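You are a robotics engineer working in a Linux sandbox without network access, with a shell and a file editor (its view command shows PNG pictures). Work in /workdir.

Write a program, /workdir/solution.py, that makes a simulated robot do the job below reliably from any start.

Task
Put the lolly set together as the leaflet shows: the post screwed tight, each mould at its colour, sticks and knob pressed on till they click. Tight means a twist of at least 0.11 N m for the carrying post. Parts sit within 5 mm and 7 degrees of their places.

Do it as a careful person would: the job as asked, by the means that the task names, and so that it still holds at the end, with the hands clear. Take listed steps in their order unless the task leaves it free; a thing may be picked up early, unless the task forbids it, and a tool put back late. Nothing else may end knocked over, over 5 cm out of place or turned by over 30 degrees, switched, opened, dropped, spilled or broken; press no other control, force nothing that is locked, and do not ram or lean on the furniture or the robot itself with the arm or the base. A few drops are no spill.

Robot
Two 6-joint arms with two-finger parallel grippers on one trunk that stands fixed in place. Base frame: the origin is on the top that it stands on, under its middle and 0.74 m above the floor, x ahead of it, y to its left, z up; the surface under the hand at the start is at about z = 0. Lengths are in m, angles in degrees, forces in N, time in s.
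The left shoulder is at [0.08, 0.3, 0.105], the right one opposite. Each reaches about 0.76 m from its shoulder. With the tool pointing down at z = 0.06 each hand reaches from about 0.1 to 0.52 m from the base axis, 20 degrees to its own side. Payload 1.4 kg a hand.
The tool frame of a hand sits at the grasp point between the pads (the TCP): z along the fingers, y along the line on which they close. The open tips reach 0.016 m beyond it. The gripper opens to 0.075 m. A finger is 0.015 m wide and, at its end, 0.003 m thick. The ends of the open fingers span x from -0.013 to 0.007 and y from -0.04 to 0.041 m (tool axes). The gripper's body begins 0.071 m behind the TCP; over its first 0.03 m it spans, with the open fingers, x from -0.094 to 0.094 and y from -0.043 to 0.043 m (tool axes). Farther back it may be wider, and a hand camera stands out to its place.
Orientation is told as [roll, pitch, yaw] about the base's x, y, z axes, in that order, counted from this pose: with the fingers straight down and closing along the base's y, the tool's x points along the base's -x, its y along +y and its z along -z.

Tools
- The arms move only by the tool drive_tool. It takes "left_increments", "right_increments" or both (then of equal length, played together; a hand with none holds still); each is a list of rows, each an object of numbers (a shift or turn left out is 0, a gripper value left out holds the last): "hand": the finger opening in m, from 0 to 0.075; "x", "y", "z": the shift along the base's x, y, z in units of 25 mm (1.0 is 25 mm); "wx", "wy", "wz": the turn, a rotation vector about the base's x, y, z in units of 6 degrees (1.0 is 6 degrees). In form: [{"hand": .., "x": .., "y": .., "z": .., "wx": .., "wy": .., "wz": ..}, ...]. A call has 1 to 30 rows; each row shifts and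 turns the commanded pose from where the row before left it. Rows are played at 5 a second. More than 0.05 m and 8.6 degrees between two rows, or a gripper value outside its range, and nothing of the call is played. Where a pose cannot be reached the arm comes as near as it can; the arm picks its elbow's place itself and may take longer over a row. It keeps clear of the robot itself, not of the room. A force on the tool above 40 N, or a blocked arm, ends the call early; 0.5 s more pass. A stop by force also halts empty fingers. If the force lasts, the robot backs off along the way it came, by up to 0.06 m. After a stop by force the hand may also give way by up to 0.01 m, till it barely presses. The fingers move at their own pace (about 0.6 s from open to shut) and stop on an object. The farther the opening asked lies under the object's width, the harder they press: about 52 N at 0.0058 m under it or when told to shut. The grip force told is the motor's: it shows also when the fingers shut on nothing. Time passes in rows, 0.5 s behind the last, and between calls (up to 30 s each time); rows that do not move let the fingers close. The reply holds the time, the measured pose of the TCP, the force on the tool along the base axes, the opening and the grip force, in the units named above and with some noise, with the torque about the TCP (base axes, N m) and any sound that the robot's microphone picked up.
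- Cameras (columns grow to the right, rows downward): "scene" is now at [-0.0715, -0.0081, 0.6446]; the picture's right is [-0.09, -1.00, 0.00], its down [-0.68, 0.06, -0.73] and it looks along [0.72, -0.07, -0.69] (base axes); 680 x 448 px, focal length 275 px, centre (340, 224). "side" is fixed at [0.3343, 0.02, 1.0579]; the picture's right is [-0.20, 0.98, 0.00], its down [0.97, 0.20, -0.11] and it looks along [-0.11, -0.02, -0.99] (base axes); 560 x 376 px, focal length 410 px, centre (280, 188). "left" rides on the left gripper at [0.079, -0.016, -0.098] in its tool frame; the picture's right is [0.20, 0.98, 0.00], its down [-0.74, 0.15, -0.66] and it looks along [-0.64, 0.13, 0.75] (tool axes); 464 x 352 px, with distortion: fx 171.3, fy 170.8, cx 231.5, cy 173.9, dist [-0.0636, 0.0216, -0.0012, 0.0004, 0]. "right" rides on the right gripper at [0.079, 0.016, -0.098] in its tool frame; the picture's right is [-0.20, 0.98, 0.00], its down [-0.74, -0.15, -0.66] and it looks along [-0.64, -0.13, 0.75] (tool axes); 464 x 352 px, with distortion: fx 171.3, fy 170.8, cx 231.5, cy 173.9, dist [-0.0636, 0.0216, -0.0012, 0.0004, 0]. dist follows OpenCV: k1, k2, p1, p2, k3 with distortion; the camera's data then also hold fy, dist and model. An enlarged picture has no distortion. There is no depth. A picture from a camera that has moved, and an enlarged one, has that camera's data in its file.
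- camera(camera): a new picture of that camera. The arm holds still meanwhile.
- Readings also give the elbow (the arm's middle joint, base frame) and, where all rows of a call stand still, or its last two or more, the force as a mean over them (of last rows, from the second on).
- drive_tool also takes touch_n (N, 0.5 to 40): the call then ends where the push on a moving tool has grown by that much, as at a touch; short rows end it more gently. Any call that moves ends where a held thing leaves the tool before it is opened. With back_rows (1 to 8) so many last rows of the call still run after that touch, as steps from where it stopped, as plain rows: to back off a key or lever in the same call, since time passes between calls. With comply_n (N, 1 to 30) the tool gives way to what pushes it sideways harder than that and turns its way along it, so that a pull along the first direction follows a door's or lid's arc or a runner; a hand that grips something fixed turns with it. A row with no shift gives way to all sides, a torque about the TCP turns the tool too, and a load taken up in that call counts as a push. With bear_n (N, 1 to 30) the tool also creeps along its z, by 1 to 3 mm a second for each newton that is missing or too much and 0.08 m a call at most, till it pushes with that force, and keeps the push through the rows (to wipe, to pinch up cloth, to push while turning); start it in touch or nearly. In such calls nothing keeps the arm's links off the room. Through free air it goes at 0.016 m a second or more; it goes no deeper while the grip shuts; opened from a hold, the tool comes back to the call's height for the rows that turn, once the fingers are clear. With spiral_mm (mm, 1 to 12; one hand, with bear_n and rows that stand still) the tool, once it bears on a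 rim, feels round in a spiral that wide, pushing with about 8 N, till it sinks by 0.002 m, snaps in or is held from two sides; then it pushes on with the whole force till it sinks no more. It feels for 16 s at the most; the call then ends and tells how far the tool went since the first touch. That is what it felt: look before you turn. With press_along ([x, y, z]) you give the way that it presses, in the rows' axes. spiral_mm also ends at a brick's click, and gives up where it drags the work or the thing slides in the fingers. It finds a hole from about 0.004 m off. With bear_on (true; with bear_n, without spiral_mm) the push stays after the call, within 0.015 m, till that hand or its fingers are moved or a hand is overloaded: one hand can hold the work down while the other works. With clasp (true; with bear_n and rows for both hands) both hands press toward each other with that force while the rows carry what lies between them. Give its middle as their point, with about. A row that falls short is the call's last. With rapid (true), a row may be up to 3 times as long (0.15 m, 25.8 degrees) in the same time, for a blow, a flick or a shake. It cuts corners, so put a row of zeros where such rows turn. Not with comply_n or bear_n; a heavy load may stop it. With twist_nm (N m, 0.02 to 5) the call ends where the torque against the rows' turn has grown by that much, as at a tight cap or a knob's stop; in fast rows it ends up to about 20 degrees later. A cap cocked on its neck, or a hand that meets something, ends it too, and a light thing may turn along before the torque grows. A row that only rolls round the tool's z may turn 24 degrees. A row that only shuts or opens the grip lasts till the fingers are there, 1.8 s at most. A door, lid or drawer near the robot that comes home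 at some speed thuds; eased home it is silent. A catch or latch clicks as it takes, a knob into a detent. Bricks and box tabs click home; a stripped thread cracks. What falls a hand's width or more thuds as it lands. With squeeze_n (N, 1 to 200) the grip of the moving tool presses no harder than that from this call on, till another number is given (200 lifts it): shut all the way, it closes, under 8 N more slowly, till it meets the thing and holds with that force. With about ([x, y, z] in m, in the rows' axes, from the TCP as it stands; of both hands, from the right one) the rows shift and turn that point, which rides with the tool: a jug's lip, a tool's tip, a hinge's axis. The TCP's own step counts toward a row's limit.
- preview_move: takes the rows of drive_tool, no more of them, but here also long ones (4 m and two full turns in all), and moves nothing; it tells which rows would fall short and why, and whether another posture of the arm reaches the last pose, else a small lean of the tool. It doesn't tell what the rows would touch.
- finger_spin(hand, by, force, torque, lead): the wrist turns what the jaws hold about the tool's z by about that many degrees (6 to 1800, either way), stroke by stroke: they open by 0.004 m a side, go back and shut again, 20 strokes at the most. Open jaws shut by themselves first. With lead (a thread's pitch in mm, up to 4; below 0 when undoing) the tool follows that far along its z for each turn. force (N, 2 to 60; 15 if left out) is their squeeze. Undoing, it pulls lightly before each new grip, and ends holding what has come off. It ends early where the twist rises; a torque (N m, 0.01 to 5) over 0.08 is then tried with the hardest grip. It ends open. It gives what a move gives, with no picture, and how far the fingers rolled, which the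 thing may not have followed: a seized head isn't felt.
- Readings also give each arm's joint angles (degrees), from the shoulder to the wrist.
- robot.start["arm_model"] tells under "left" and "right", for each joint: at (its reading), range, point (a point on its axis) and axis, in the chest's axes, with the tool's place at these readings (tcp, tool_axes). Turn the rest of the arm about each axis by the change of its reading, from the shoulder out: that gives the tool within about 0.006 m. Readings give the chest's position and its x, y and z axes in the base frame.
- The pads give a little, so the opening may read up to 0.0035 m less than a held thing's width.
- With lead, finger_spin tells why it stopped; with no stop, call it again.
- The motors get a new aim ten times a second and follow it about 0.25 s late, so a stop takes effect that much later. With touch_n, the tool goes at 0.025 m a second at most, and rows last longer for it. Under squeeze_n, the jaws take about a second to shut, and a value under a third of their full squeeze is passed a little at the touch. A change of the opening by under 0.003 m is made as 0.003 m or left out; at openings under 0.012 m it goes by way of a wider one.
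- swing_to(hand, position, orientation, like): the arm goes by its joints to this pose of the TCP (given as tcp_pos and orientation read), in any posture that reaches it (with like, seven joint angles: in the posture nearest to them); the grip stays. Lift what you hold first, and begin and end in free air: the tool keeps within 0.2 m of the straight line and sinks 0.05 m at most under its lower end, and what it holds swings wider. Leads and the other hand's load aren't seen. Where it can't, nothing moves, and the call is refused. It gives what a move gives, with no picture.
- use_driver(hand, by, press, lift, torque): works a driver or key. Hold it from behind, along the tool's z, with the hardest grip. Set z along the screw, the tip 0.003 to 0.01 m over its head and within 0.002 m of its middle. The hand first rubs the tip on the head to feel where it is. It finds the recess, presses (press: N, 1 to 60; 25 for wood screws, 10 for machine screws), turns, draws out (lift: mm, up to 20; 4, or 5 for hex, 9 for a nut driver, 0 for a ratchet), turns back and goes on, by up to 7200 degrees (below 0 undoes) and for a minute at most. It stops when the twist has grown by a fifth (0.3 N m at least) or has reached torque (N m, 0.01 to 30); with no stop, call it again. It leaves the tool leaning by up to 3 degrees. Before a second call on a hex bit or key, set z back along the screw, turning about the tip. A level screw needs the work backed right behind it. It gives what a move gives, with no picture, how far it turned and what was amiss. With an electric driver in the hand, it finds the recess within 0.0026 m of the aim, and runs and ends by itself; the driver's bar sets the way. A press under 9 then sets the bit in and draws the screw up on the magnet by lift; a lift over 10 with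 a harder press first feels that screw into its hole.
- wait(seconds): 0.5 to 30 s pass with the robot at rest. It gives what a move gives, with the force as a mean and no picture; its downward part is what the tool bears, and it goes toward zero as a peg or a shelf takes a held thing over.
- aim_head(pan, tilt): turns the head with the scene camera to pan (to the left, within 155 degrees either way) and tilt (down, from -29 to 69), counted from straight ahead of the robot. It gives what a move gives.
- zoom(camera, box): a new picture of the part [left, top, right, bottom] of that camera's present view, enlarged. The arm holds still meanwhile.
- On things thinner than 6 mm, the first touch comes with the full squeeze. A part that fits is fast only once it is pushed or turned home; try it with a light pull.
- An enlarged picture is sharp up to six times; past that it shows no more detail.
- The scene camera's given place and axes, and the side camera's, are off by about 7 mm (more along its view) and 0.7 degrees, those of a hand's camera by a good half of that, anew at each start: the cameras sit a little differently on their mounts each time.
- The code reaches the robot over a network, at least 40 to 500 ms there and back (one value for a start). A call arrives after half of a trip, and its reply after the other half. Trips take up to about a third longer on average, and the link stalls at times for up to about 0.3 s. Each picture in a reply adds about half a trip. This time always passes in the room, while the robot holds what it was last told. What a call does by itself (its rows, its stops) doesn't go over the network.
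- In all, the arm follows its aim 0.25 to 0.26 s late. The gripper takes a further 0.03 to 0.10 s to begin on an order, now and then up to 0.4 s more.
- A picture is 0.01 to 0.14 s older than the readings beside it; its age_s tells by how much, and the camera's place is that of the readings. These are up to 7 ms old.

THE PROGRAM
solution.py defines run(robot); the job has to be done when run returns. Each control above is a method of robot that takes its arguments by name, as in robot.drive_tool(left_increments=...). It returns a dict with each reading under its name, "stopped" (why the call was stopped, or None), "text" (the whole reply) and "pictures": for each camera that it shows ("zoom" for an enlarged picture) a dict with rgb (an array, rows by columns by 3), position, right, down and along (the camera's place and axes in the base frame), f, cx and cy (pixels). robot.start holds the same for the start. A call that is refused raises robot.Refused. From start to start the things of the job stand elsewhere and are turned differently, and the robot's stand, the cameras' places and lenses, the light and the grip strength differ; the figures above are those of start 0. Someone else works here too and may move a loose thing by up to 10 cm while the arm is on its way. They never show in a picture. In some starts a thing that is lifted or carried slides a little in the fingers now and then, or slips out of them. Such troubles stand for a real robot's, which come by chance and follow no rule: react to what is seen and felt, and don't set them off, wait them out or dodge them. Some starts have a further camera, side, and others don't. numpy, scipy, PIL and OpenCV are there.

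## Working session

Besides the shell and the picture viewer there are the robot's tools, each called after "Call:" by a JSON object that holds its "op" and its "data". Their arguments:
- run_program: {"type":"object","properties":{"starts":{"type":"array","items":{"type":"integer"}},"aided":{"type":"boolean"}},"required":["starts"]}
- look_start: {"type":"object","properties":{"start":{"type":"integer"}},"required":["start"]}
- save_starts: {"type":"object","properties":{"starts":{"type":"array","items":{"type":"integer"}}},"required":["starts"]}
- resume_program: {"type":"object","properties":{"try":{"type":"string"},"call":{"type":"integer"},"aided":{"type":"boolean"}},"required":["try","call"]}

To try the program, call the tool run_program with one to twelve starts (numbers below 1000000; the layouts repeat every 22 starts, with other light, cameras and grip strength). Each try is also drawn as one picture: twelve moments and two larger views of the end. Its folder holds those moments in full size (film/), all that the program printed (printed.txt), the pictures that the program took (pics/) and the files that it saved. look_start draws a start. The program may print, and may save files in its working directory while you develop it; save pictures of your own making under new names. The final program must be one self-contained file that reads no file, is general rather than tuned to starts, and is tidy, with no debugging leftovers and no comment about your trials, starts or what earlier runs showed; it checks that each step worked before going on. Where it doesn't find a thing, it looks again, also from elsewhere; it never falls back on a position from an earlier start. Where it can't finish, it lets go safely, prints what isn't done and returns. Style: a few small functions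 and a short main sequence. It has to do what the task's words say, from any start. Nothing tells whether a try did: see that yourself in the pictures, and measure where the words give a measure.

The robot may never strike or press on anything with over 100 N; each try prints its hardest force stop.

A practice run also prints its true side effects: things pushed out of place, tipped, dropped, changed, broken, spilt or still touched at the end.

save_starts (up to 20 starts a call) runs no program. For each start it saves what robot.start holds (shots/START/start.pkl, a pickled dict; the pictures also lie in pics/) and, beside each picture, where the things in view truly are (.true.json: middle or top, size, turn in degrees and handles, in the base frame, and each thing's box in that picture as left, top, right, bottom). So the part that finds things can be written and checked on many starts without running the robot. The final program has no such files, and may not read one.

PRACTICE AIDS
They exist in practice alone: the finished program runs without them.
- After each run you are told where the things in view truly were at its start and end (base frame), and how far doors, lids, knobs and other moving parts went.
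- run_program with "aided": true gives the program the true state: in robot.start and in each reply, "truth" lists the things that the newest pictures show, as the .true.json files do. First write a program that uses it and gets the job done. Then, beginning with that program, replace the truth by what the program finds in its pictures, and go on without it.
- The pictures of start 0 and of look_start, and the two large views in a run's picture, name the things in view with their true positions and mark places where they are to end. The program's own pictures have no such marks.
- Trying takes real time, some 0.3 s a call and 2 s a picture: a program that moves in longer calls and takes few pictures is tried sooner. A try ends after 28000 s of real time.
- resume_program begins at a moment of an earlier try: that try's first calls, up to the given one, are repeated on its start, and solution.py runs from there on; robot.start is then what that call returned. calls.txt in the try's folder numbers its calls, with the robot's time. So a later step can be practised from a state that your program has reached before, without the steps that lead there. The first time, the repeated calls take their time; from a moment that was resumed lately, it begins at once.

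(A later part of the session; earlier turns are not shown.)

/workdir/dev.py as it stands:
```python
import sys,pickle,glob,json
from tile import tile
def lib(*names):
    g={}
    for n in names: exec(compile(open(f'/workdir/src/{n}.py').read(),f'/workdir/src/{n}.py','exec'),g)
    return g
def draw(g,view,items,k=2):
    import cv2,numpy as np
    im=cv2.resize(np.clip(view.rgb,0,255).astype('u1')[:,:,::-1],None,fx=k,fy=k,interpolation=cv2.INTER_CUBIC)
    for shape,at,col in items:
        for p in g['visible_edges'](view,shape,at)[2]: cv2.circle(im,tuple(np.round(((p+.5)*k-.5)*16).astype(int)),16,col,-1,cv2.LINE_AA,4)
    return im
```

Call:
{"op": "run_program", "data": {"starts": [1,9,16,2], "aided": true}}

```text
start 1: the program ran to its end; ended at 1097 s after 486 calls; force stops 0; side effects: ls post is still touched; picture: runs/019_start1/film.png
truly, at the start (base frame, m): lolly stand middle [0.388, -0.01, 0.023], turned 101.0 degrees; red lolly mould middle [0.401, 0.262, 0.049], turned -94.0 degrees; orange lolly mould middle [0.316, 0.193, 0.049], turned -94.0 degrees; yellow lolly mould middle [0.405, 0.336, 0.049], turned -94.0 degrees; green lolly mould middle [0.321, 0.267, 0.049], turned -94.0 degrees; blue lolly mould middle [0.396, 0.188, 0.049], turned -94.0 degrees; purple lolly mould middle [0.325, 0.341, 0.049], turned -94.0 degrees; carrying post middle [0.439, -0.333, 0.072], turned -91.0 degrees; ball knob middle [0.441, -0.243, 0.056], turned -91.0 degrees; red lolly stick middle [0.276, -0.359, 0.056], turned -91.0 degrees; orange lolly stick middle [0.356, -0.361, 0.056], turned -91.0 degrees; yellow lolly stick middle [0.279, -0.211, 0.056], turned -91.0 degrees; green lolly stick middle [0.357, -0.287, 0.056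], turned -91.0 degrees; blue lolly stick middle [0.277, -0.285, 0.056], turned -91.0 degrees; purple lolly stick middle [0.359, -0.213, 0.056], turned -91.0 degrees; tall drainer middle [0.362, -0.287, 0.032], turned -91.0 degrees
truly, at the end (base frame, m): lolly stand middle [0.342, -0.484, 0.256], turned -29.0 degrees; red lolly mould middle [0.401, 0.262, 0.049], turned -94.0 degrees; orange lolly mould middle [0.316, 0.193, 0.049], turned -94.0 degrees; yellow lolly mould middle [0.405, 0.336, 0.049], turned -94.0 degrees; green lolly mould middle [0.321, 0.267, 0.049], turned -94.0 degrees; blue lolly mould middle [0.396, 0.188, 0.049], turned -94.0 degrees; purple lolly mould middle [0.325, 0.341, 0.049], turned -94.0 degrees; carrying post middle [0.3, -0.459, 0.318], turned -119.0 degrees; ball knob middle [0.216, 0.077, 0.022], turned -109.0 degrees; red lolly stick middle [0.272, -0.426, 0.056], turned -90.0 degrees; orange lolly stick middle [0.35, -0.425, 0.056], turned -89.0 degrees; yellow lolly stick middle [0.268, -0.277, 0.056], turned -89.0 degrees; green lolly stick middle [0.351, -0.351, 0.056], turned -89.0 degrees; blue lolly stick middle [0.27, -0.351, 0.056], turned -89.0 degrees; purple lolly stick middle [0.296, -0.284, 0.093], turned 140.0 degrees; nutcracker lever middle [0.22, -0.584, 0.369], turned to -0.0 degrees (shut 0.0, open 87.0)
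truly, parts that move: nutcracker lever turns from 0 (shut) to 87 (open) degrees: -0 at the start, -0 to -0 on the way, -0 at the end
Looking again, because the knob does not go into its seat
Looking again, because the stand has moved
Looking again, because the stand is nowhere to be seen
Looking again, because the stand is nowhere to be seen
Looking again, because the stand is nowhere to be seen
Looking again, because the stand is nowhere to be seen
too many troubles

start 9: the program ran to its end; ended at 267 s after 126 calls; force stops 0; side effects: none; picture: runs/019_start9/film.png
truly, at the start (base frame, m): lolly stand middle [0.33, -0.001, 0.023], turned 1.0 degrees; red lolly mould middle [0.389, 0.229, 0.049], turned -92.0 degrees; orange lolly mould middle [0.307, 0.157, 0.049], turned -92.0 degrees; yellow lolly mould middle [0.391, 0.303, 0.049], turned -92.0 degrees; green lolly mould middle [0.309, 0.231, 0.049], turned -92.0 degrees; blue lolly mould middle [0.387, 0.155, 0.049], turned -92.0 degrees; purple lolly mould middle [0.311, 0.305, 0.049], turned -92.0 degrees; carrying post middle [0.442, -0.307, 0.072], turned -94.0 degrees; ball knob middle [0.448, -0.217, 0.056], turned -94.0 degrees; red lolly stick middle [0.277, -0.324, 0.056], turned -94.0 degrees; orange lolly stick middle [0.357, -0.33, 0.056], turned -94.0 degrees; yellow lolly stick middle [0.288, -0.177, 0.056], turned -94.0 degrees; green lolly stick middle [0.362, -0.256, 0.056], turned -94.0 degrees; blue lolly stick middle [0.282, -0.25, 0.056], turned -94.0 degrees; purple lolly stick middle [0.368, -0.182, 0.056], turned -94.0 degrees; tall drainer middle [0.367, -0.257, 0.032], turned -94.0 degrees
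truly, at the end (base frame, m): lolly stand middle [0.33, -0.001, 0.023], turned 1.0 degrees; red lolly mould middle [0.389, 0.229, 0.049], turned -92.0 degrees; orange lolly mould middle [0.307, 0.157, 0.049], turned -92.0 degrees; yellow lolly mould middle [0.391, 0.303, 0.049], turned -92.0 degrees; green lolly mould middle [0.309, 0.231, 0.049], turned -92.0 degrees; blue lolly mould middle [0.387, 0.155, 0.049], turned -92.0 degrees; purple lolly mould middle [0.311, 0.305, 0.049], turned -92.0 degrees; carrying post middle [0.442, -0.307, 0.072], turned -94.0 degrees; ball knob middle [0.448, -0.217, 0.056], turned -94.0 degrees; red lolly stick middle [0.277, -0.324, 0.056], turned -94.0 degrees; orange lolly stick middle [0.357, -0.33, 0.056], turned -94.0 degrees; yellow lolly stick middle [0.288, -0.177, 0.056], turned -94.0 degrees; green lolly stick middle [0.362, -0.256, 0.056], turned -94.0 degrees; blue lolly stick middle [0.282, -0.25, 0.056], turned -94.0 degrees; purple lolly stick middle [0.368, -0.182, 0.056], turned -94.0 degrees; coffee beans jar middle [0.4, -0.54, 0.22], turned 90.0 degrees
Looking again, because there is no way to take the post anywhere
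Looking again, because there is no way to take the post anywhere
Looking again, because there is no way to take the post anywhere
Looking again, because there is no way to take the post anywhere
Looking again, because there is no way to take the post anywhere
Looking again, because there is no way to take the post anywhere
too many troubles

start 16: the program ran to its end; ended at 249 s after 127 calls; force stops 0; side effects: none; picture: runs/019_start16/film.png
truly, at the start (base frame, m): lolly stand middle [0.334, -0.007, 0.023], turned -148.0 degrees; red lolly mould middle [0.4, 0.245, 0.049], turned -90.0 degrees; orange lolly mould middle [0.32, 0.171, 0.049], turned -90.0 degrees; yellow lolly mould middle [0.4, 0.319, 0.049], turned -90.0 degrees; green lolly mould middle [0.32, 0.245, 0.049], turned -90.0 degrees; blue lolly mould middle [0.4, 0.171, 0.049], turned -90.0 degrees; purple lolly mould middle [0.32, 0.319, 0.049], turned -90.0 degrees; carrying post middle [0.436, -0.308, 0.072], turned -94.0 degrees; ball knob middle [0.442, -0.218, 0.056], turned -94.0 degrees; red lolly stick middle [0.271, -0.326, 0.056], turned -94.0 degrees; orange lolly stick middle [0.351, -0.331, 0.056], turned -94.0 degrees; yellow lolly stick middle [0.282, -0.178, 0.056], turned -94.0 degrees; green lolly stick middle [0.356, -0.258, 0.056], turned -94.0 degrees; blue lolly stick middle [0.277, -0.252, 0.056], turned -94.0 degrees; purple lolly stick middle [0.362, -0.184, 0.056], turned -94.0 degrees; tall drainer middle [0.361, -0.258, 0.032], turned -94.0 degrees
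truly, at the end (base frame, m): lolly stand middle [0.334, -0.007, 0.023], turned -148.0 degrees; red lolly mould middle [0.4, 0.245, 0.049], turned -90.0 degrees; orange lolly mould middle [0.32, 0.171, 0.049], turned -90.0 degrees; yellow lolly mould middle [0.4, 0.319, 0.049], turned -90.0 degrees; green lolly mould middle [0.32, 0.245, 0.049], turned -90.0 degrees; blue lolly mould middle [0.4, 0.171, 0.049], turned -90.0 degrees; purple lolly mould middle [0.32, 0.319, 0.049], turned -90.0 degrees; carrying post middle [0.436, -0.308, 0.072], turned -94.0 degrees; ball knob middle [0.442, -0.218, 0.056], turned -94.0 degrees; red lolly stick middle [0.271, -0.326, 0.056], turned -94.0 degrees; orange lolly stick middle [0.351, -0.331, 0.056], turned -94.0 degrees; yellow lolly stick middle [0.282, -0.178, 0.056], turned -94.0 degrees; green lolly stick middle [0.356, -0.258, 0.056], turned -94.0 degrees; blue lolly stick middle [0.277, -0.252, 0.056], turned -94.0 degrees; purple lolly stick middle [0.362, -0.184, 0.056], turned -94.0 degrees; coffee beans jar middle [0.4, -0.54, 0.22], turned 90.0 degrees
Looking again, because there is no way to take the post anywhere
Looking again, because there is no way to take the post anywhere
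Looking again, because there is no way to take the post anywhere
Looking again, because there is no way to take the post anywhere
Looking again, because there is no way to take the post anywhere
Looking again, because there is no way to take the post anywhere
too many troubles

start 2: the program ran to its end; ended at 244 s after 123 calls; force stops 0; side effects: none; picture: runs/019_start2/film.png
truly, at the start (base frame, m): lolly stand middle [0.315, -0.048, 0.023], turned 2.0 degrees; red lolly mould middle [0.389, 0.264, 0.049], turned -91.0 degrees; orange lolly mould middle [0.309, 0.191, 0.049], turned -91.0 degrees; yellow lolly mould middle [0.39, 0.338, 0.049], turned -91.0 degrees; green lolly mould middle [0.309, 0.265, 0.049], turned -91.0 degrees; blue lolly mould middle [0.388, 0.19, 0.049], turned -91.0 degrees; purple lolly mould middle [0.31, 0.339, 0.049], turned -91.0 degrees; carrying post middle [0.44, -0.318, 0.072], turned -95.0 degrees; ball knob middle [0.448, -0.23, 0.056], turned -96.0 degrees; red lolly stick middle [0.273, -0.33, 0.056], turned -96.0 degrees; orange lolly stick middle [0.353, -0.339, 0.056], turned -96.0 degrees; yellow lolly stick middle [0.29, -0.183, 0.056], turned -97.0 degrees; green lolly stick middle [0.361, -0.265, 0.056], turned -96.0 degrees; blue lolly stick middle [0.281, -0.257, 0.056], turned -97.0 degrees; purple lolly stick middle [0.369, -0.192, 0.056], turned -97.0 degrees; tall drainer middle [0.366, -0.266, 0.032], turned -96.0 degrees
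truly, at the end (base frame, m): lolly stand middle [0.315, -0.048, 0.023], turned 2.0 degrees; red lolly mould middle [0.389, 0.264, 0.049], turned -91.0 degrees; orange lolly mould middle [0.309, 0.191, 0.049], turned -91.0 degrees; yellow lolly mould middle [0.39, 0.338, 0.049], turned -91.0 degrees; green lolly mould middle [0.309, 0.265, 0.049], turned -91.0 degrees; blue lolly mould middle [0.388, 0.19, 0.049], turned -91.0 degrees; purple lolly mould middle [0.31, 0.339, 0.049], turned -91.0 degrees; carrying post middle [0.438, -0.32, 0.072], turned -95.0 degrees; ball knob middle [0.448, -0.23, 0.056], turned -96.0 degrees; red lolly stick middle [0.273, -0.33, 0.056], turned -96.0 degrees; orange lolly stick middle [0.353, -0.339, 0.056], turned -96.0 degrees; yellow lolly stick middle [0.29, -0.183, 0.056], turned -97.0 degrees; green lolly stick middle [0.361, -0.265, 0.056], turned -96.0 degrees; blue lolly stick middle [0.281, -0.257, 0.056], turned -97.0 degrees; purple lolly stick middle [0.369, -0.192, 0.056], turned -97.0 degrees; coffee beans jar middle [0.4, -0.54, 0.22], turned 90.0 degrees
Looking again, because there is no way to take the post anywhere
Looking again, because there is no way to take the post anywhere
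Looking again, because there is no way to take the post anywhere
Looking again, because there is no way to take the post anywhere
Looking again, because there is no way to take the post anywhere
Looking again, because there is no way to take the post anywhere
too many troubles
```

```bash
cd /workdir; grep -v "route" runs/019_start9/log.txt | cut -c1-210 | head -40; echo; grep -v "route\|locate" runs/019_start1/log.txt | cut -c1-200 | awk '/SCREW_TIGHT/{s=1} /< screw_tight/{s=0} !(s&&/slid/)' | head -120
```

```text
   2.1 #1   slid l z194 [0.2 0.9 -0.9 | -0.2 0.7 -0.1] F[2.9 0.2 2. ] M[-0.01  0.05  0.02] dq[-0.29 -0.66  0.61 -0.66 -0.33 -0.27] w75.0 push 0
   9.5 #4   slid r z207 [0.2 -0.4 -2.9 | 0.1 0.8 0.0] F[ 2.4 -1.   2.8] M[ 0.01  0.06 -0.01] dq[ 0.14 -0.63  0.14 -0.33  0.16  0.12] w75.0 push 0
  16.1 #9 > GET_BEARINGS 
  16.1 #9 > FREE_HAND  left:None
  16.1 #9 > FREE_HAND  right:None
  16.1 #11 fit locate 2.1s stand pic 1 share 1.00 n 516/516 moved [0.2 0.1 -0.2 | -0.0 0.1 0.0] vs truth [-4.7 0.7 -0.2 | -0.0 0.1 0.7]
  16.1 #14 fit locate 1.1s post pic 2 share 0.61 n 96/158 moved [-10.0 5.4 10.3 | -0.7 -0.0 -0.5] vs truth [59.9 -36.0 -46.2 | 112.3 -34.6 110.0]
  16.1 #15 fit locate 1.4s yellow mould pic 3 share 0.83 n 169/204 moved [-1.3 -0.9 0.1 | 0.1 -0.1 1.4] vs truth [0.6 3.7 -5.0 | 0.2 0.1 -178.4]
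  16.1 #16 fit locate 1.4s orange mould pic 4 share 0.79 n 161/204 moved [-1.6 -1.0 0.0 | -0.1 -0.1 -0.7] vs truth [-3.1 0.3 0.0 | 0.2 -0.1 -179.2]
  16.1 #17 fit locate 1.5s red mould pic 5 share 0.81 n 166/204 moved [-0.9 -0.8 0.1 | 0.1 -0.0 11.1] vs truth [0.8 2.9 -4.9 | 0.1 0.2 -178.8]
  16.1 #18 fit locate 1.8s yellow stick pic 6 share 0.69 n 116/169 moved [6.1 -2.5 -8.7 | 0.1 0.4 2.1] vs truth [4.1 -2.4 -9.2 | -0.7 0.2 -178.1]
  16.1 #19 fit locate 1.9s orange stick pic 7 share 0.68 n 123/180 moved [-0.0 -0.1 -0.0 | 0.1 0.1 0.4] vs truth [-1.2 0.0 -0.5 | -0.1 0.2 -178.8]
  16.1 #20 fit locate 1.9s red stick pic 8 share 0.70 n 119/171 moved [0.2 -0.4 -0.0 | 0.1 0.1 -2.8] vs truth [-1.1 -0.4 -0.5 | -0.1 0.1 -178.8]
  16.1 #21 fit locate 1.5s purple mould pic 9 share 0.89 n 181/204 moved [-0.7 -0.4 0.0 | 0.1 -0.1 1.5] vs truth [-0.2 3.6 -5.0 | 0.2 0.2 -178.2]
  16.1 #22 fit locate 1.6s blue mould pic 10 share 0.87 n 166/191 moved [-0.2 -0.3 0.1 | 0.0 -0.1 -11.5] vs truth [1.2 2.2 -4.9 | 0.1 0.1 -179.2]
  16.1 #23 fit locate 1.4s green mould pic 11 share 0.79 n 161/204 moved [-0.9 -0.4 0.0 | 0.0 -0.1 1.3] vs truth [0.2 2.9 -5.0 | 0.2 0.0 -178.7]
  16.1 #24 fit locate 1.7s purple stick pic 12 share 0.68 n 122/180 moved [0.3 -0.2 -0.0 | 0.1 0.1 -1.3] vs truth [-2.0 -0.1 -0.5 | -0.1 0.1 -179.6]
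  16.1 #25 fit locate 2.0s blue stick pic 13 share 0.70 n 120/171 moved [-0.0 -0.2 -0.0 | 0.1 0.1 -0.7] vs truth [-1.1 -0.5 -0.5 | -0.1 0.1 -179.3]
  16.1 #26 fit locate 3.2s green stick pic 14 share 0.68 n 122/180 moved [0.2 -0.3 -0.0 | 0.0 0.1 -0.6] vs truth [-1.1 -0.0 -0.5 | -0.1 0.1 -179.0]
  16.1 #27 fit locate 1.5s low rack pic 15 share 0.75 n 78/104 moved [0.2 -0.0 0.0 | -0.0 -0.0 -0.1] vs truth 
  16.1 #28 fit locate 1.7s tall rack pic 16 share 0.88 n 168/192 moved [0.1 -0.5 -0.1 | 0.1 0.4 0.1] vs truth [-0.2 0.3 -0.2 | 0.1 0.5 0.1]
  16.1 #30 fit locate 5.5s knob pic 17 share 0.99 n 82/83 moved [-0.6 -0.2 0.0 | 0.0 -0.0 -2.5] vs truth [-1.0 0.2 -0.3 | 0.2 0.5 -2.9]
  16.1 #30 > CALIBRATE  left:None
 135.0 #70 > CALIBRATE  right:None
 230.3 #111 seated 0 fast 0 errors [ 0.15  0.06 -0.06  1.88 -0.71  2.72  0.04  0.02  0.3  -1.22 -0.05  2.34 -7.36 -0.2   0.06  0.12  2.74 -3.62 -1.89  0.09 -0.53] [ 0.68  0.67  0.23  4.74  2.72 -2.6   0.03  0.0
 230.3 #111 > FETCH  post
 230.3 #111 > BEST_WAYSTATION  post []
 230.3 #111 TROUBLE in best_waystation there is no way to take the post anywhere
 230.3 #111 > GET_BEARINGS 
 230.3 #111 > FREE_HAND  left:None
 230.3 #111 > FREE_HAND  right:None
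 230.3 #113 fit locate 1.8s stand pic 18 share 1.00 n 516/516 moved [0.0 -0.0 -0.0 | -0.0 0.1 0.0] vs truth [-3.2 0.7 0.0 | 0.0 -0.0 0.7]
 230.3 #114 fit still=True orange mould pic 19 share 0.64 n 107/168 moved [1.0 0.7 0.1 | 0.2 0.0 0.1] vs truth [-2.1 1.0 0.1 | 0.1 0.3 -179.1]
 230.3 #114 fit still=True blue mould pic 20 share 0.60 n 98/162 moved [0.9 0.6 0.0 | 0.1 0.1 0.2] vs truth [2.1 2.8 -4.9 | -0.1 0.2 -179.0]
 230.3 #114 seated 0 fast 0 errors
 230.3 #114 > FETCH  post
 230.3 #114 > BEST_WAYSTATION  post []
 230.3 #114 TROUBLE in best_waystation there is no way to take the post anywhere
 230.3 #114 > GET_BEARINGS 
 230.3 #114 > FREE_HAND  left:None

   2.1 #1   slid l z202 [0.8 -0.1 -0.5 | -0.3 0.6 -0.0] F[ 3.  -0.2  1.6] M[ 0.    0.01 -0.02] dq[-0.15 -0.72  0.74 -0.63 -0.32 -0.04] w75.0 push 0
   9.6 #4   slid r z205 [-1.9 -0.8 -1.3 | 0.3 0.6 0.2] F[0.9 0.2 1.5] M[ 0.    0.01 -0.03] dq[ 0.34 -0.08 -0.07 -0.46  0.48  0.4 ] w75.0 push 0
  16.2 #9 > GET_BEARINGS 
  16.2 #9 > FREE_HAND  left:None
  16.2 #9 > FREE_HAND  right:None
  16.2 #29 > CALIBRATE  left:None
 132.2 #69 > CALIBRATE  right:None
 229.2 #109 seated 0 fast 0 errors [-0.19 -0.13  0.17 -2.4   0.41  2.05  0.05  0.03  0.28 -0.96  3.32 -4.86  1.9   0.08  0.01 -0.03 -3.26 -0.21  0.84  0.02 -0.57] [-0.22  0.09 -0.01 -1.14  0.63 -0.   
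 229.2 #109 > FETCH  post
 229.2 #109 > TAKE  post right tilt35 w24 cost1.0
 238.5 #113 fit hand1 post pic 18 share 0.92 n 121/132 moved [1.5 0.8 -1.3 | -0.1 -0.6 1.7] vs truth [2.3 -0.8 -1.3 | -0.5 -0.4 82.5]
 241.5 #114   slid r z160 [-0.8 0.3 -0.8 | -0.0 0.0 0.0] F[-2.2  2.  -2.4] M[ 0.   -0.03  0.  ] dq[-0.04  0.16 -0.32  0.13 -0.03 -0.02] w40.0 push 0
 245.7 #115   slid r z110 [0.6 0.5 4.5 | -0.1 -0.6 0.1] F[ 0.4 -0.8  0.7] M[ 0.03 -0.02  0.04] dq[-0.09  0.47  0.29 -0.17  0.02  0.05] w40.0 push 0
 245.7 #116 fit hand1 post pic 19 share 0.81 n 114/140 moved [0.3 0.8 0.2 | -0.0 -0.0 0.1] vs truth [2.6 -0.0 -1.1 | -0.6 -0.4 82.6]
 255.2 #119   slid r z161 [-1.9 0.2 -3.7 | 0.3 0.7 -0.1] F[-1.2  0.8 -1.9] M[ 0.   -0.01  0.04] dq[ 0.11 -0.17 -0.39 -0.17  0.21 -0.07] w24.0 push 0
 258.2 #121 fit hand1 post pic 20 share 0.92 n 130/142 moved [-1.3 -0.9 -0.3 | -0.4 1.0 -0.0] vs truth [0.6 -0.9 -1.0 | 0.2 0.9 83.5]
 258.2 #121 > DELIVER  right:post
 258.2 #122 > INSERT  right:post
 268.2 #126 fit hand1 post pic 21 share 0.82 n 117/142 moved [0.1 -0.4 -0.0 | -0.3 0.3 -0.0] vs truth [2.7 0.1 -0.5 | 0.3 1.0 173.8]
 268.2 #127 fit hand1 stand pic 22 share 1.00 n 249/249 moved [-0.3 0.3 -0.1 | 0.0 0.0 -0.0] vs truth [1.4 -0.2 -0.1 | 0.0 0.0 -0.5]
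 268.2 #127 > LOWER  right:post (389.4 -10.2 33.9 y100.5 t0.0) 0.0120
 271.4 #128   slid r z192 [1.4 0.9 0.9 | 0.1 -0.1 -0.1] F[2.  2.6 1.9] M[-0.05  0.03 -0.03] dq[ 0.03 -0.29  0.52 -0.08 -0.06 -0.09] w24.0 push 0
 275.0 #129   slid r z161 [-1.7 -0.1 -0.1 | -0.1 -0.0 -0.1] F[ 0.1  0.3 -0.5] M[-0.06 -0.03  0.02] dq[-0.23  0.24 -0.29 -0.03 -0.32 -0.24] w24.0 push 0
 281.5 #131   slid r z148 [-0.3 0.4 0.6 | 0.0 0.1 -0.1] F[0.7 1.5 1.3] M[-0.06  0.02  0.  ] dq[-0.07 -0.06  0.23 -0.23 -0.09 -0.19] w24.0 push 0
 284.1 #132   slid r z142 [0.3 1.3 3.2 | 0.2 -0.4 0.0] F[-0.5 -0.6 -0.4] M[-0.09  0.06  0.03] dq[-0.15  0.13  0.38 -0.08 -0.18 -0.05] w24.0 push 0
 286.5 #133   slid r z142 [1.1 -0.1 2.8 | 0.2 -0.3 -0.2] F[1.3 1.9 4.3] M[-0.13  0.1   0.  ] dq[ 0.08  0.88  1.01  1.4  -0.19 -0.13] w24.0 push 2
 286.5 #133 < lower 0.0028 23.3s
 286.5 #133 > LET_GO  right:post
 293.7 #136   slid r z195 [0.2 0.5 2.7 | 0.4 -0.3 -0.3] F[-0.9 -0.6 -0.5] M[-0.02  0.   -0.03] dq[-0.06  0.25  0.1   0.15 -0.14 -0.32] w40.0 push 0
 299.6 #139 fit hand1 post pic 23 share 0.86 n 151/175 moved [0.9 0.0 -0.5 | -0.8 1.2 -0.2] vs truth [4.6 -0.1 -1.8 | 1.3 0.9 174.0]
 299.6 #139 > FASTEN  post
 299.6 #139 > TAKE  post right tilt25 w24 cost0.7
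 310.2 #144 fit hand1 post pic 24 share 0.87 n 147/169 moved [-0.2 0.3 -0.8 | 0.1 -0.1 0.8] vs truth [4.4 0.2 -2.6 | 1.2 0.8 174.9]
 313.0 #145   slid r z194 [1.8 1.3 -1.0 | 0.3 -0.0 -0.2] F[-0.4 -0.7 -0.2] M[-0.06 -0.01 -0.02] dq[ 0.08 -0.28  0.15  0.33  0.1  -0.22] w40.0 push 0
 317.2 #146   slid r z144 [1.8 1.6 -5.5 | -0.2 0.6 -0.1] F[2.9 2.  1.4] M[-0.02  0.04 -0.01] dq[ 0.07 -1.09  0.49 -0.    0.17 -0.09] w40.0 push 0
 317.2 #147 fit hand1 post pic 25 share 0.81 n 145/179 moved [-0.0 0.4 -0.0 | 0.0 0.0 0.2] vs truth [4.4 0.6 -2.6 | 1.3 0.7 175.0]
 331.2 #152 > SCREW_TIGHT  right:post
 331.2 #152 > STROKE_RANGE  right:post <function screw_tight.<locals>.turned at
 331.2 #152 < stroke_range [45 -45] 0.0s
 688.4 #307 < screw_tight True 394.3s
 688.4 #307 > LET_GO  right:post
 695.8 #310   slid r z190 [-0.1 -0.9 1.3 | 0.1 -0.3 0.1] F[-1.7 -1.9 -1.3] M[-0.04  0.    0.01] dq[ 0.06  0.49 -0.53  0.35 -0.02  0.18] w39.8 push 0
 698.7 #312 fit hand1 post pic 26 share 0.84 n 128/153 moved [-1.0 -2.7 -0.3 | 0.8 -1.3 1.8] vs truth [5.4 -0.2 -2.1 | -1.3 -0.3 171.5]
 698.7 #313 fit hand1 stand pic 27 share 1.00 n 307/307 moved [0.7 -5.1 -0.4 | -0.0 0.0 -3.8] vs truth [2.1 -1.3 -0.5 | -0.0 0.0 -0.3]
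 698.7 #313 > FETCH  knob
 698.7 #313 > TAKE  knob right tilt30 w34 cost1.2
 715.5 #320 fit hand1 knob pic 28 share 0.97 n 88/91 moved [-1.5 1.1 -0.4 | -0.1 -0.4 0.7] vs truth [-0.0 -0.5 -0.5 | 0.0 0.1 -2.9]
 718.3 #321   slid r z95 [1.5 -0.2 -0.2 | 0.0 -0.1 -0.1] F[ 1.8 -0.1  0.6] M[ 0.01  0.   -0.05] dq[ 0.04 -0.24  0.29  0.07  0.   -0.1 ] w49.6 push 0
 721.9 #322   slid r z60 [0.8 -0.4 2.0 | -0.0 -0.3 -0.1] F[-1.4  0.4 -0.8] M[ 0.01  0.   -0.01] dq[ 0.06  0.22  0.14 -0.01 -0.02 -0.03] w49.6 push 0
 721.9 #323 fit hand1 knob pic 29 share 0.96 n 88/92 moved [-0.1 1.0 -0.2 | -0.1 -0.1 0.1] vs truth [-0.1 0.5 -0.8 | -0.0 -0.0 -2.9]
 736.7 #328   slid r z95 [-2.2 -1.0 -3.0 | 0.0 0.6 -0.0] F[ 1.8 -0.7  1. ] M[0.   0.04 0.  ] dq[ 0.17 -0.11 -0.51 -0.05  0.06  0.15] w32.5 push 0
 739.7 #330 fit hand1 knob pic 30 share 0.94 n 78/83 moved [0.2 -1.2 0.2 | -0.9 -0.0 -0.0] vs truth [0.3 0.1 -1.2 | -0.8 0.2 -2.8]
 739.7 #330 > DELIVER  right:knob
 739.7 #331 > INSERT  right:knob
 753.1 #336 fit hand1 knob pic 31 share 0.99 n 83/84 moved [0.1 -0.2 0.3 | 0.2 -0.2 -0.0] vs truth [2.8 -0.3 -0.7 | 0.7 -1.0 -115.4]
 753.1 #337 fit hand1 post pic 32 share 0.81 n 124/154 moved [-0.4 5.4 0.1 | 0.1 0.4 0.3] vs truth [5.5 -0.1 -2.3 | -0.7 -0.2 168.0]
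 753.1 #337 > LOWER  right:knob (393.0 -14.2 156.3 y90.0 t0.5) 0.0110
 756.4 #338   slid r z218 [0.6 -1.0 0.7 | 0.1 0.0 -0.0] F[-2.5 -2.2 -2.7] M[-0.02 -0.02  0.  ] dq[ 0.22  0.04  0.11 -0.08  0.19  0.11] w32.5 push 0
 759.4 #339   slid r z201 [1.8 0.1 -1.1 | 0.1 -0.0 0.2] F[-1.  -0.3 -1.6] M[0.01 0.01 0.01] dq[ 0.21 -0.08 -0.2   0.47  0.25  0.29] w32.5 push 0
 775.3 #344   slid r z188 [1.1 0.8 8.4 | 0.6 -0.9 -0.1] F[0.9 1.1 4.8] M[ 0.01  0.08 -0.01] dq[-0.05  0.3   1.16 -0.35 -0.21 -0.03] w32.5 push 0
 777.9 #345   slid r z183 [0.8 0.8 13.0 | 1.0 -1.7 0.1] F[-3.4 -3.4  0. ] M[-0.03  0.02  0.01] dq[-0.16  1.07  0.86  0.08 -0.38  0.12] w32.5 push 0
 780.2 #346   slid r z183 [1.2 0.2 12.8 | 1.1 -1.7 -0.2] F[-2.1 -1.5  4.6] M[-0.04  0.04  0.01] dq[-0.05  1.88  1.35  1.31 -0.57 -0.05] w32.5 push 2
 780.2 #346 < lower 0.0128 29.6s
 780.2 #346 TROUBLE in insert the knob does not go into its seat
 780.2 #346 > GET_BEARINGS 
 780.2 #346 > FREE_HAND  left:None
 780.2 #346 > FREE_HAND  right:knob
 786.0 #348   slid r z246 [0.1 0.6 2.0 | 0.1 -0.3 -0.1] F[-3.1 -3.8 -5.3] M[ 0.03 -0.05  0.01] dq[-0.11 -0.12  0.58 -0.2  -0.19 -0.13] w32.5 push 0
 791.6 #353 fit still=True yellow mould pic 34 share 0.62 n 103/165 moved [-0.2 -0.0 -0.1 | 0.2 0.1 0.2] vs truth [11.9 3.4 -2.5 | 1.8 1.0 -156.2]
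 791.6 #353 fit still=True blue mould pic 35 share 0.55 n 92/168 moved [1.4 0.8 0.1 | -0.0 0.1 -0.4] vs truth [5.4 0.3 0.1 | 0.1 0.1 179.8]
 791.6 #353 fit still=True green mould pic 36 share 0.59 n 100/169 moved [0.9 0.6 0.1 | 0.1 0.2 -0.2] vs truth [5.1 0.7 0.1 | 0.1 -0.2 179.8]
 791.6 #353 seated 0 fast 0 errors
 791.6 #353 > SET_DOWN  right:knob
 791.6 #353 > BEST_WAYSTATION  knob [right tilt31 w34 cost0.0]
 791.6 #353 < best_waystation [(220.0 80.0 0.0 y0.0 t0.0) right tilt31 w34 cost0.1] 2.1s
 805.8 #356 fit hand1 knob pic 37 share 0.95 n 81/85 moved [-0.3 -0.7 0.2 | -0.5 0.5 0.0] vs truth [3.4 1.8 0.1 | 0.3 0.9 109.1]
 805.8 #356 > LOWER  right:knob (220.0 80.0 0.0 y0.0 t0.0) 0.0110
 808.6 #357   slid r z61 [-0.1 1.3 -0.0 | 0.2 -0.1 -0.4] F[-0.5 -1.4 -0.8] M[ 0.04  0.01 -0.03] dq[-0.14 -0.1   0.04  0.27 -0.26 -0.42] w32.5 push 0
 811.6 #358   slid r z44 [-0.4 2.2 0.9 | 0.4 -0.5 -0.4] F[ 0.  -0.6  0.5] M[ 0.05  0.   -0.06] dq[-0.39  0.11 -0.15  0.66 -0.68 -0.47] w32.5 push 0
 818.1 #360   slid r z31 [0.2 2.5 2.6 | 0.2 -0.5 -0.2] F[-0.4 -1.2 -0.4] M[ 0.01  0.   -0.01] dq[-0.3   0.02  0.47 -0.07 -0.53 -0.22] w32.5 push 0
 820.7 #361   slid r z26 [0.4 1.5 2.8 | 0.4 -0.4 -0.1] F[ 0.1  0.6 -0.6] M[0.   0.01 0.02] dq[-0.17  0.29  0.13  0.1  -0.36 -0.11] w32.5 push 0
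 823.1 #362   slid r z26 [-1.1 -1.1 0.2 | -0.4 -0.0 -0.1] F[1.1 1.3 2.9] M[-0.07  0.02  0.08] dq[-0.18  0.77  0.71  0.68 -0.23 -0.12] w32.5 push 2
 823.1 #362 < lower 0.0002 18.5s
 823.1 #362 > LET_GO  right:knob
 829.9 #365   slid r z61 [-0.2 0.3 -4.5 | -0.4 -0.0 -0.1] F[0. 0. 0.] M[-0.01  0.   -0.01] dq[-0.15 -0.6  -0.16  0.36 -0.28 -0.12] w49.5 push 0
 832.9 #367 fit hand1 knob pic 38 share 1.00 n 108/108 moved [0.5 -0.4 0.5 | 0.6 0.1 -2.5] vs truth [3.4 1.5 1.2 | 0.2 -0.1 106.4]
 832.9 #367 > FETCH  post
 832.9 #367 > TAKE  post right tilt25 w24 cost0.7
 844.8 #373 fit hand1 post pic 39 share 0.80 n 125/157 moved [0.1 0.2 -0.1 | -0.1 -0.3 4.4] vs truth [5.5 0.4 -1.9 | -1.2 -0.2 172.4]
 848.0 #374   slid r z190 [-1.5 -1.9 3.3 | -0.1 0.1 -0.2] F[ 0.3  0.1 -0.3] M[ 0.   -0.01  0.01] dq[ 0.04  0.12  0.65 -0.96 -0.09 -0.18] w39.4 push 0
 852.2 #375   slid r z140 [-1.7 -1.3 1.1 | -0.1 0.2 -0.2] F[-2.9 -1.6 -2.4] M[ 0.   -0.02 -0.03] dq[-0.03  0.2   0.04 -0.53 -0.09 -0.25] w39.4 push 0
 852.2 #376 fit hand1 post pic 40 share 0.80 n 130/163 moved [-0.2 0.7 -0.0 | 0.1 0.0 0.3] vs truth [5.3 1.1 -2.0 | -1.2 -0.4 172.7]
 867.4 #381   slid r z190 [-3.8 -3.1 -7.1 | -1.3 2.0 0.0] F[-1.4  0.1 -2.8] M[-0.04  0.01 -0.01] dq[ 0.13 -0.97  0.34 -1.74  0.41 -0.01] w23.8 push 0
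 876.3 #385 fit hand1 post pic 41 share 0.87 n 118/136 moved [-2.0 -2.0 1.9 | -0.8 0.9 -0.1] vs truth [2.7 0.1 -0.2 | -0.1 0.8 171.9]
 876.3 #385 > DELIVER  right:post
 876.3 #386 fit still=False stand pic 42 share 0.18 n 76/429 moved [0.7 0.2 0.4 | 0.1 -2.7 0.8] vs truth [2.9 1.3 -50.6 | 0.2 -2.7 -0.6]
 876.3 #386 TROUBLE in deliver the stand has moved
 876.3 #386 > GET_BEARINGS 
 876.3 #386 > FREE_HAND  left:None
 876.3 #386 > FREE_HAND  right:post
 882.0 #388   slid r z216 [-0.9 -0.8 4.2 | 0.4 -0.5 0.0] F[-1.4 -0.2 -4.8] M[-0.09 -0.08 -0.02] dq[-0.01  0.64 -0.11  0.09 -0.03  0.05] w23.8 push 0
 887.8 #392 LOCATE failed stand 6 (361.0 -321.0 143.0 y78.0 t0.0)
 887.8 #392 fit lost stand pic 44 share 0.23 n 69/294 moved [3.6 4.5 0.0 | 0.0 -0.0 -2.9] vs truth [41.6 -35.6 -143.0 | 0.0 -0.0 -24.9]
 887.8 #392 > LOOK_AROUND  stand
 896.4 #396 LOCATE failed stand 6 (359.0 -322.0 141.0 y79.0 t0.0)
 896.4 #396 fit lost stand pic 46 share 0.33 n 171/514 moved [2.9 1.0 0.0 | 0.0 -0.0 0.3] vs truth [239.0 358.3 -141.0 | -0.0 -0.0 65.3]
 906.0 #401 LOCATE failed stand 6 (358.0 -322.0 141.0 y79.0 t0.0)
 906.0 #401 fit lost stand pic 48 share 0.25 n 128/516 moved [4.9 -5.2 0.0 | 0.0 0.0 -1.2] vs truth [196.2 255.3 -141.0 | 0.0 0.0 67.8]
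 915.1 #405 LOCATE failed stand 6 (357.0 -322.0 140.0 y79.0 t0.0)
 915.1 #405 fit lost stand pic 50 share 0.38 n 121/319 moved [1.6 -0.8 0.0 | -0.0 0.0 3.6] vs truth [193.9 259.7 -140.0 | -0.0 0.0 72.6]
 924.2 #409 LOCATE failed stand 6 (356.0 -322.0 140.0 y79.0 t0.0)
 924.2 #409 fit lost stand pic 52 share 0.26 n 27/102 moved [-7.8 3.8 -0.0 | 0.0 -0.0 -2.4] vs truth [209.5 400.4 -140.0 | 0.0 -0.0 38.6]
 924.2 #409 TROUBLE in look_around the stand is nowhere to be seen
 924.2 #409 > GET_BEARINGS 
 924.2 #409 > FREE_HAND  left:None
 931.0 #411   slid l z241 [-0.3 -0.7 -2.6 | -0.2 0.5 0.1] F[ 0.1  0.3 -0.4] M[ 0.   -0.01  0.02] dq[ 0.11 -0.18 -0.44 -0.05 -0.06  0.31] w75.0 push 0
 931.0 #411 > FREE_HAND  right:post
 938.4 #413   slid r z325 [-2.7 1.3 -8.4 | 0.9 2.0 -1.4] F[ 0.5  0.8 -2.5] M[-0.07  0.19 -0.02] dq[-1.32  0.17 -0.71 -1.13 -2.37 -1.42] w24.0 push 0
 945.0 #418 LOCATE failed stand 6 (361.0 -338.0 178.0 y78.0 t0.0)
 945.0 #418 fit lost stand pic 54 share 0.23 n 119/516 moved [0.4 -0.5 0.0 | 0.0 0.0 -0.1] vs truth [228.3 251.1 -178.0 | 0.0 -0.0 121.9]
```

View /workdir/runs/019_start1/film.png

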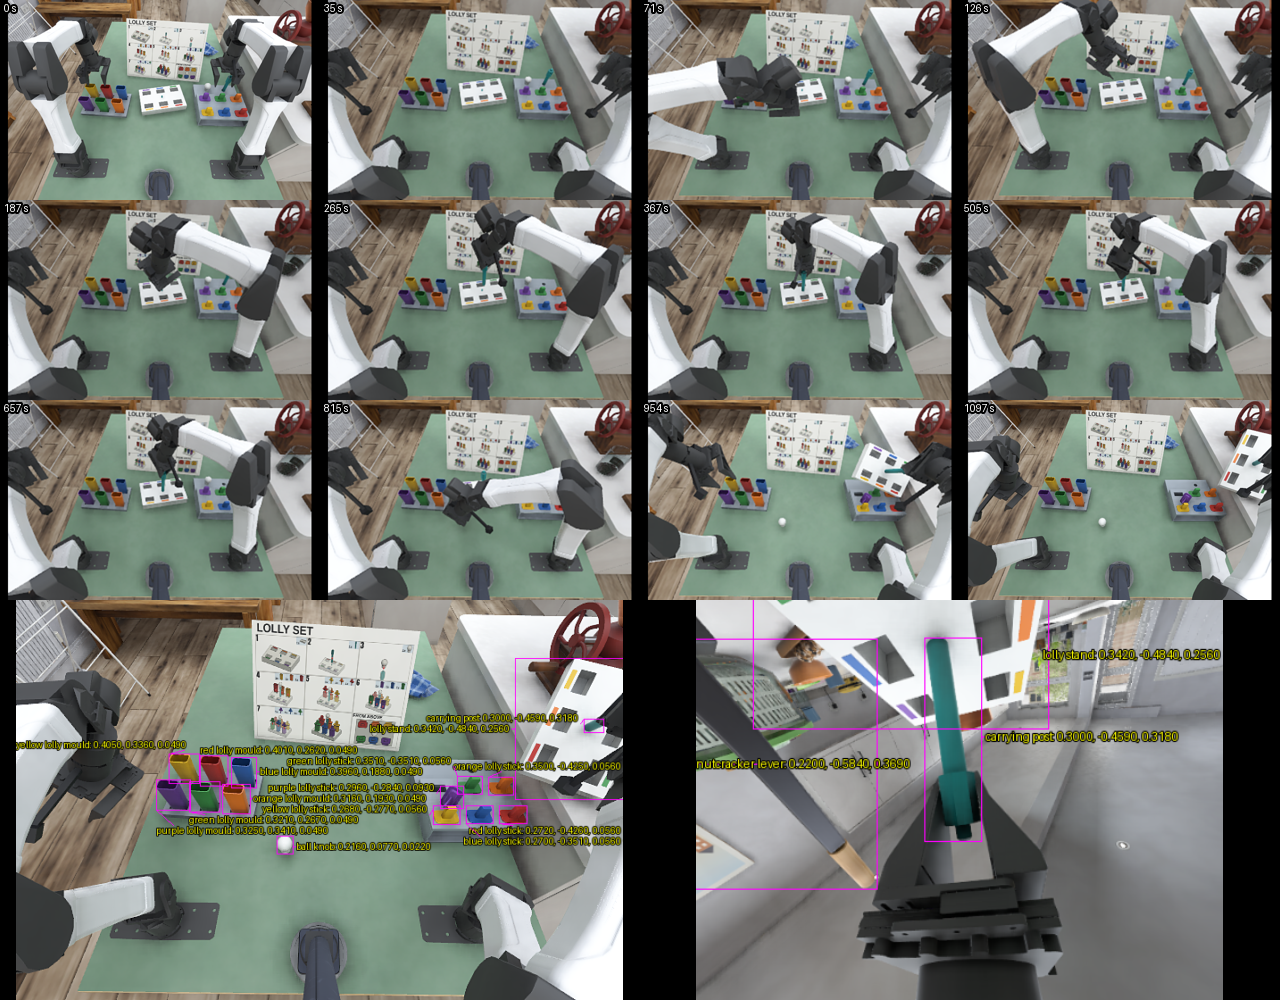

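```bash
cd /workdir && cat tile.py | head -20; cat knob1.py | head -20; python tile.py /tmp/a.jpg 2 480 runs/019_start9/d002* runs/019_start1/d023* runs/019_start1/d032* runs/019_start1/d021*
```

```text
import sys,cv2,numpy as np
def tile(files,out,cols=2,h=448):
    ims=[cv2.imread(f) if isinstance(f,str) else f for f in files]
    ims=[cv2.resize(i,(int(i.shape[1]*h/i.shape[0]),h),interpolation=cv2.INTER_AREA if h<i.shape[0] else cv2.INTER_CUBIC) for i in ims]
    w=max(i.shape[1] for i in ims)
    ims=[np.pad(i,((0,0),(0,w-i.shape[1]),(0,0))) for i in ims]
    while len(ims)%cols: ims.append(ims[0]*0)
    cv2.imwrite(out,np.vstack([np.hstack(ims[i:i+cols]) for i in range(0,len(ims),cols)]))
if __name__=='__main__':
    tile(sys.argv[4:],sys.argv[1],int(sys.argv[2]),int(sys.argv[3]))
from dev import *
import numpy as np,cv2
g=lib('kin','fit','things','arm','room');globals().update(g)
def loadv(f):
    d=pickle.load(open(f,'rb'));v=View.__new__(View)
    v.rgb=d['rgb'].astype('f4');v.f=d['f'];v.middle=d['middle'];v.frame=d['frame'];v.size=np.array(v.rgb.shape[1::-1]);v.maps={}
    v.blockers=[(g[b[0]],)+tuple(b[1:]) for b in d['blockers']];return v,d
if __name__=='__main__':
    ims=[]
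    for n in (6,7):
        v,d=loadv(f'runs/015_start16/v00{n}.pkl');print(v.f,v.size)
        ims.append(draw(g,v,[(KNOB,d['at'],(0,0,255))],2))
        ims.append(cv2.resize(np.clip(v.rgb,0,255).astype('u1')[:,:,::-1],None,fx=2,fy=2,interpolation=cv2.INTER_CUBIC))
    tile(ims,'/tmp/a.png',2,600)
```

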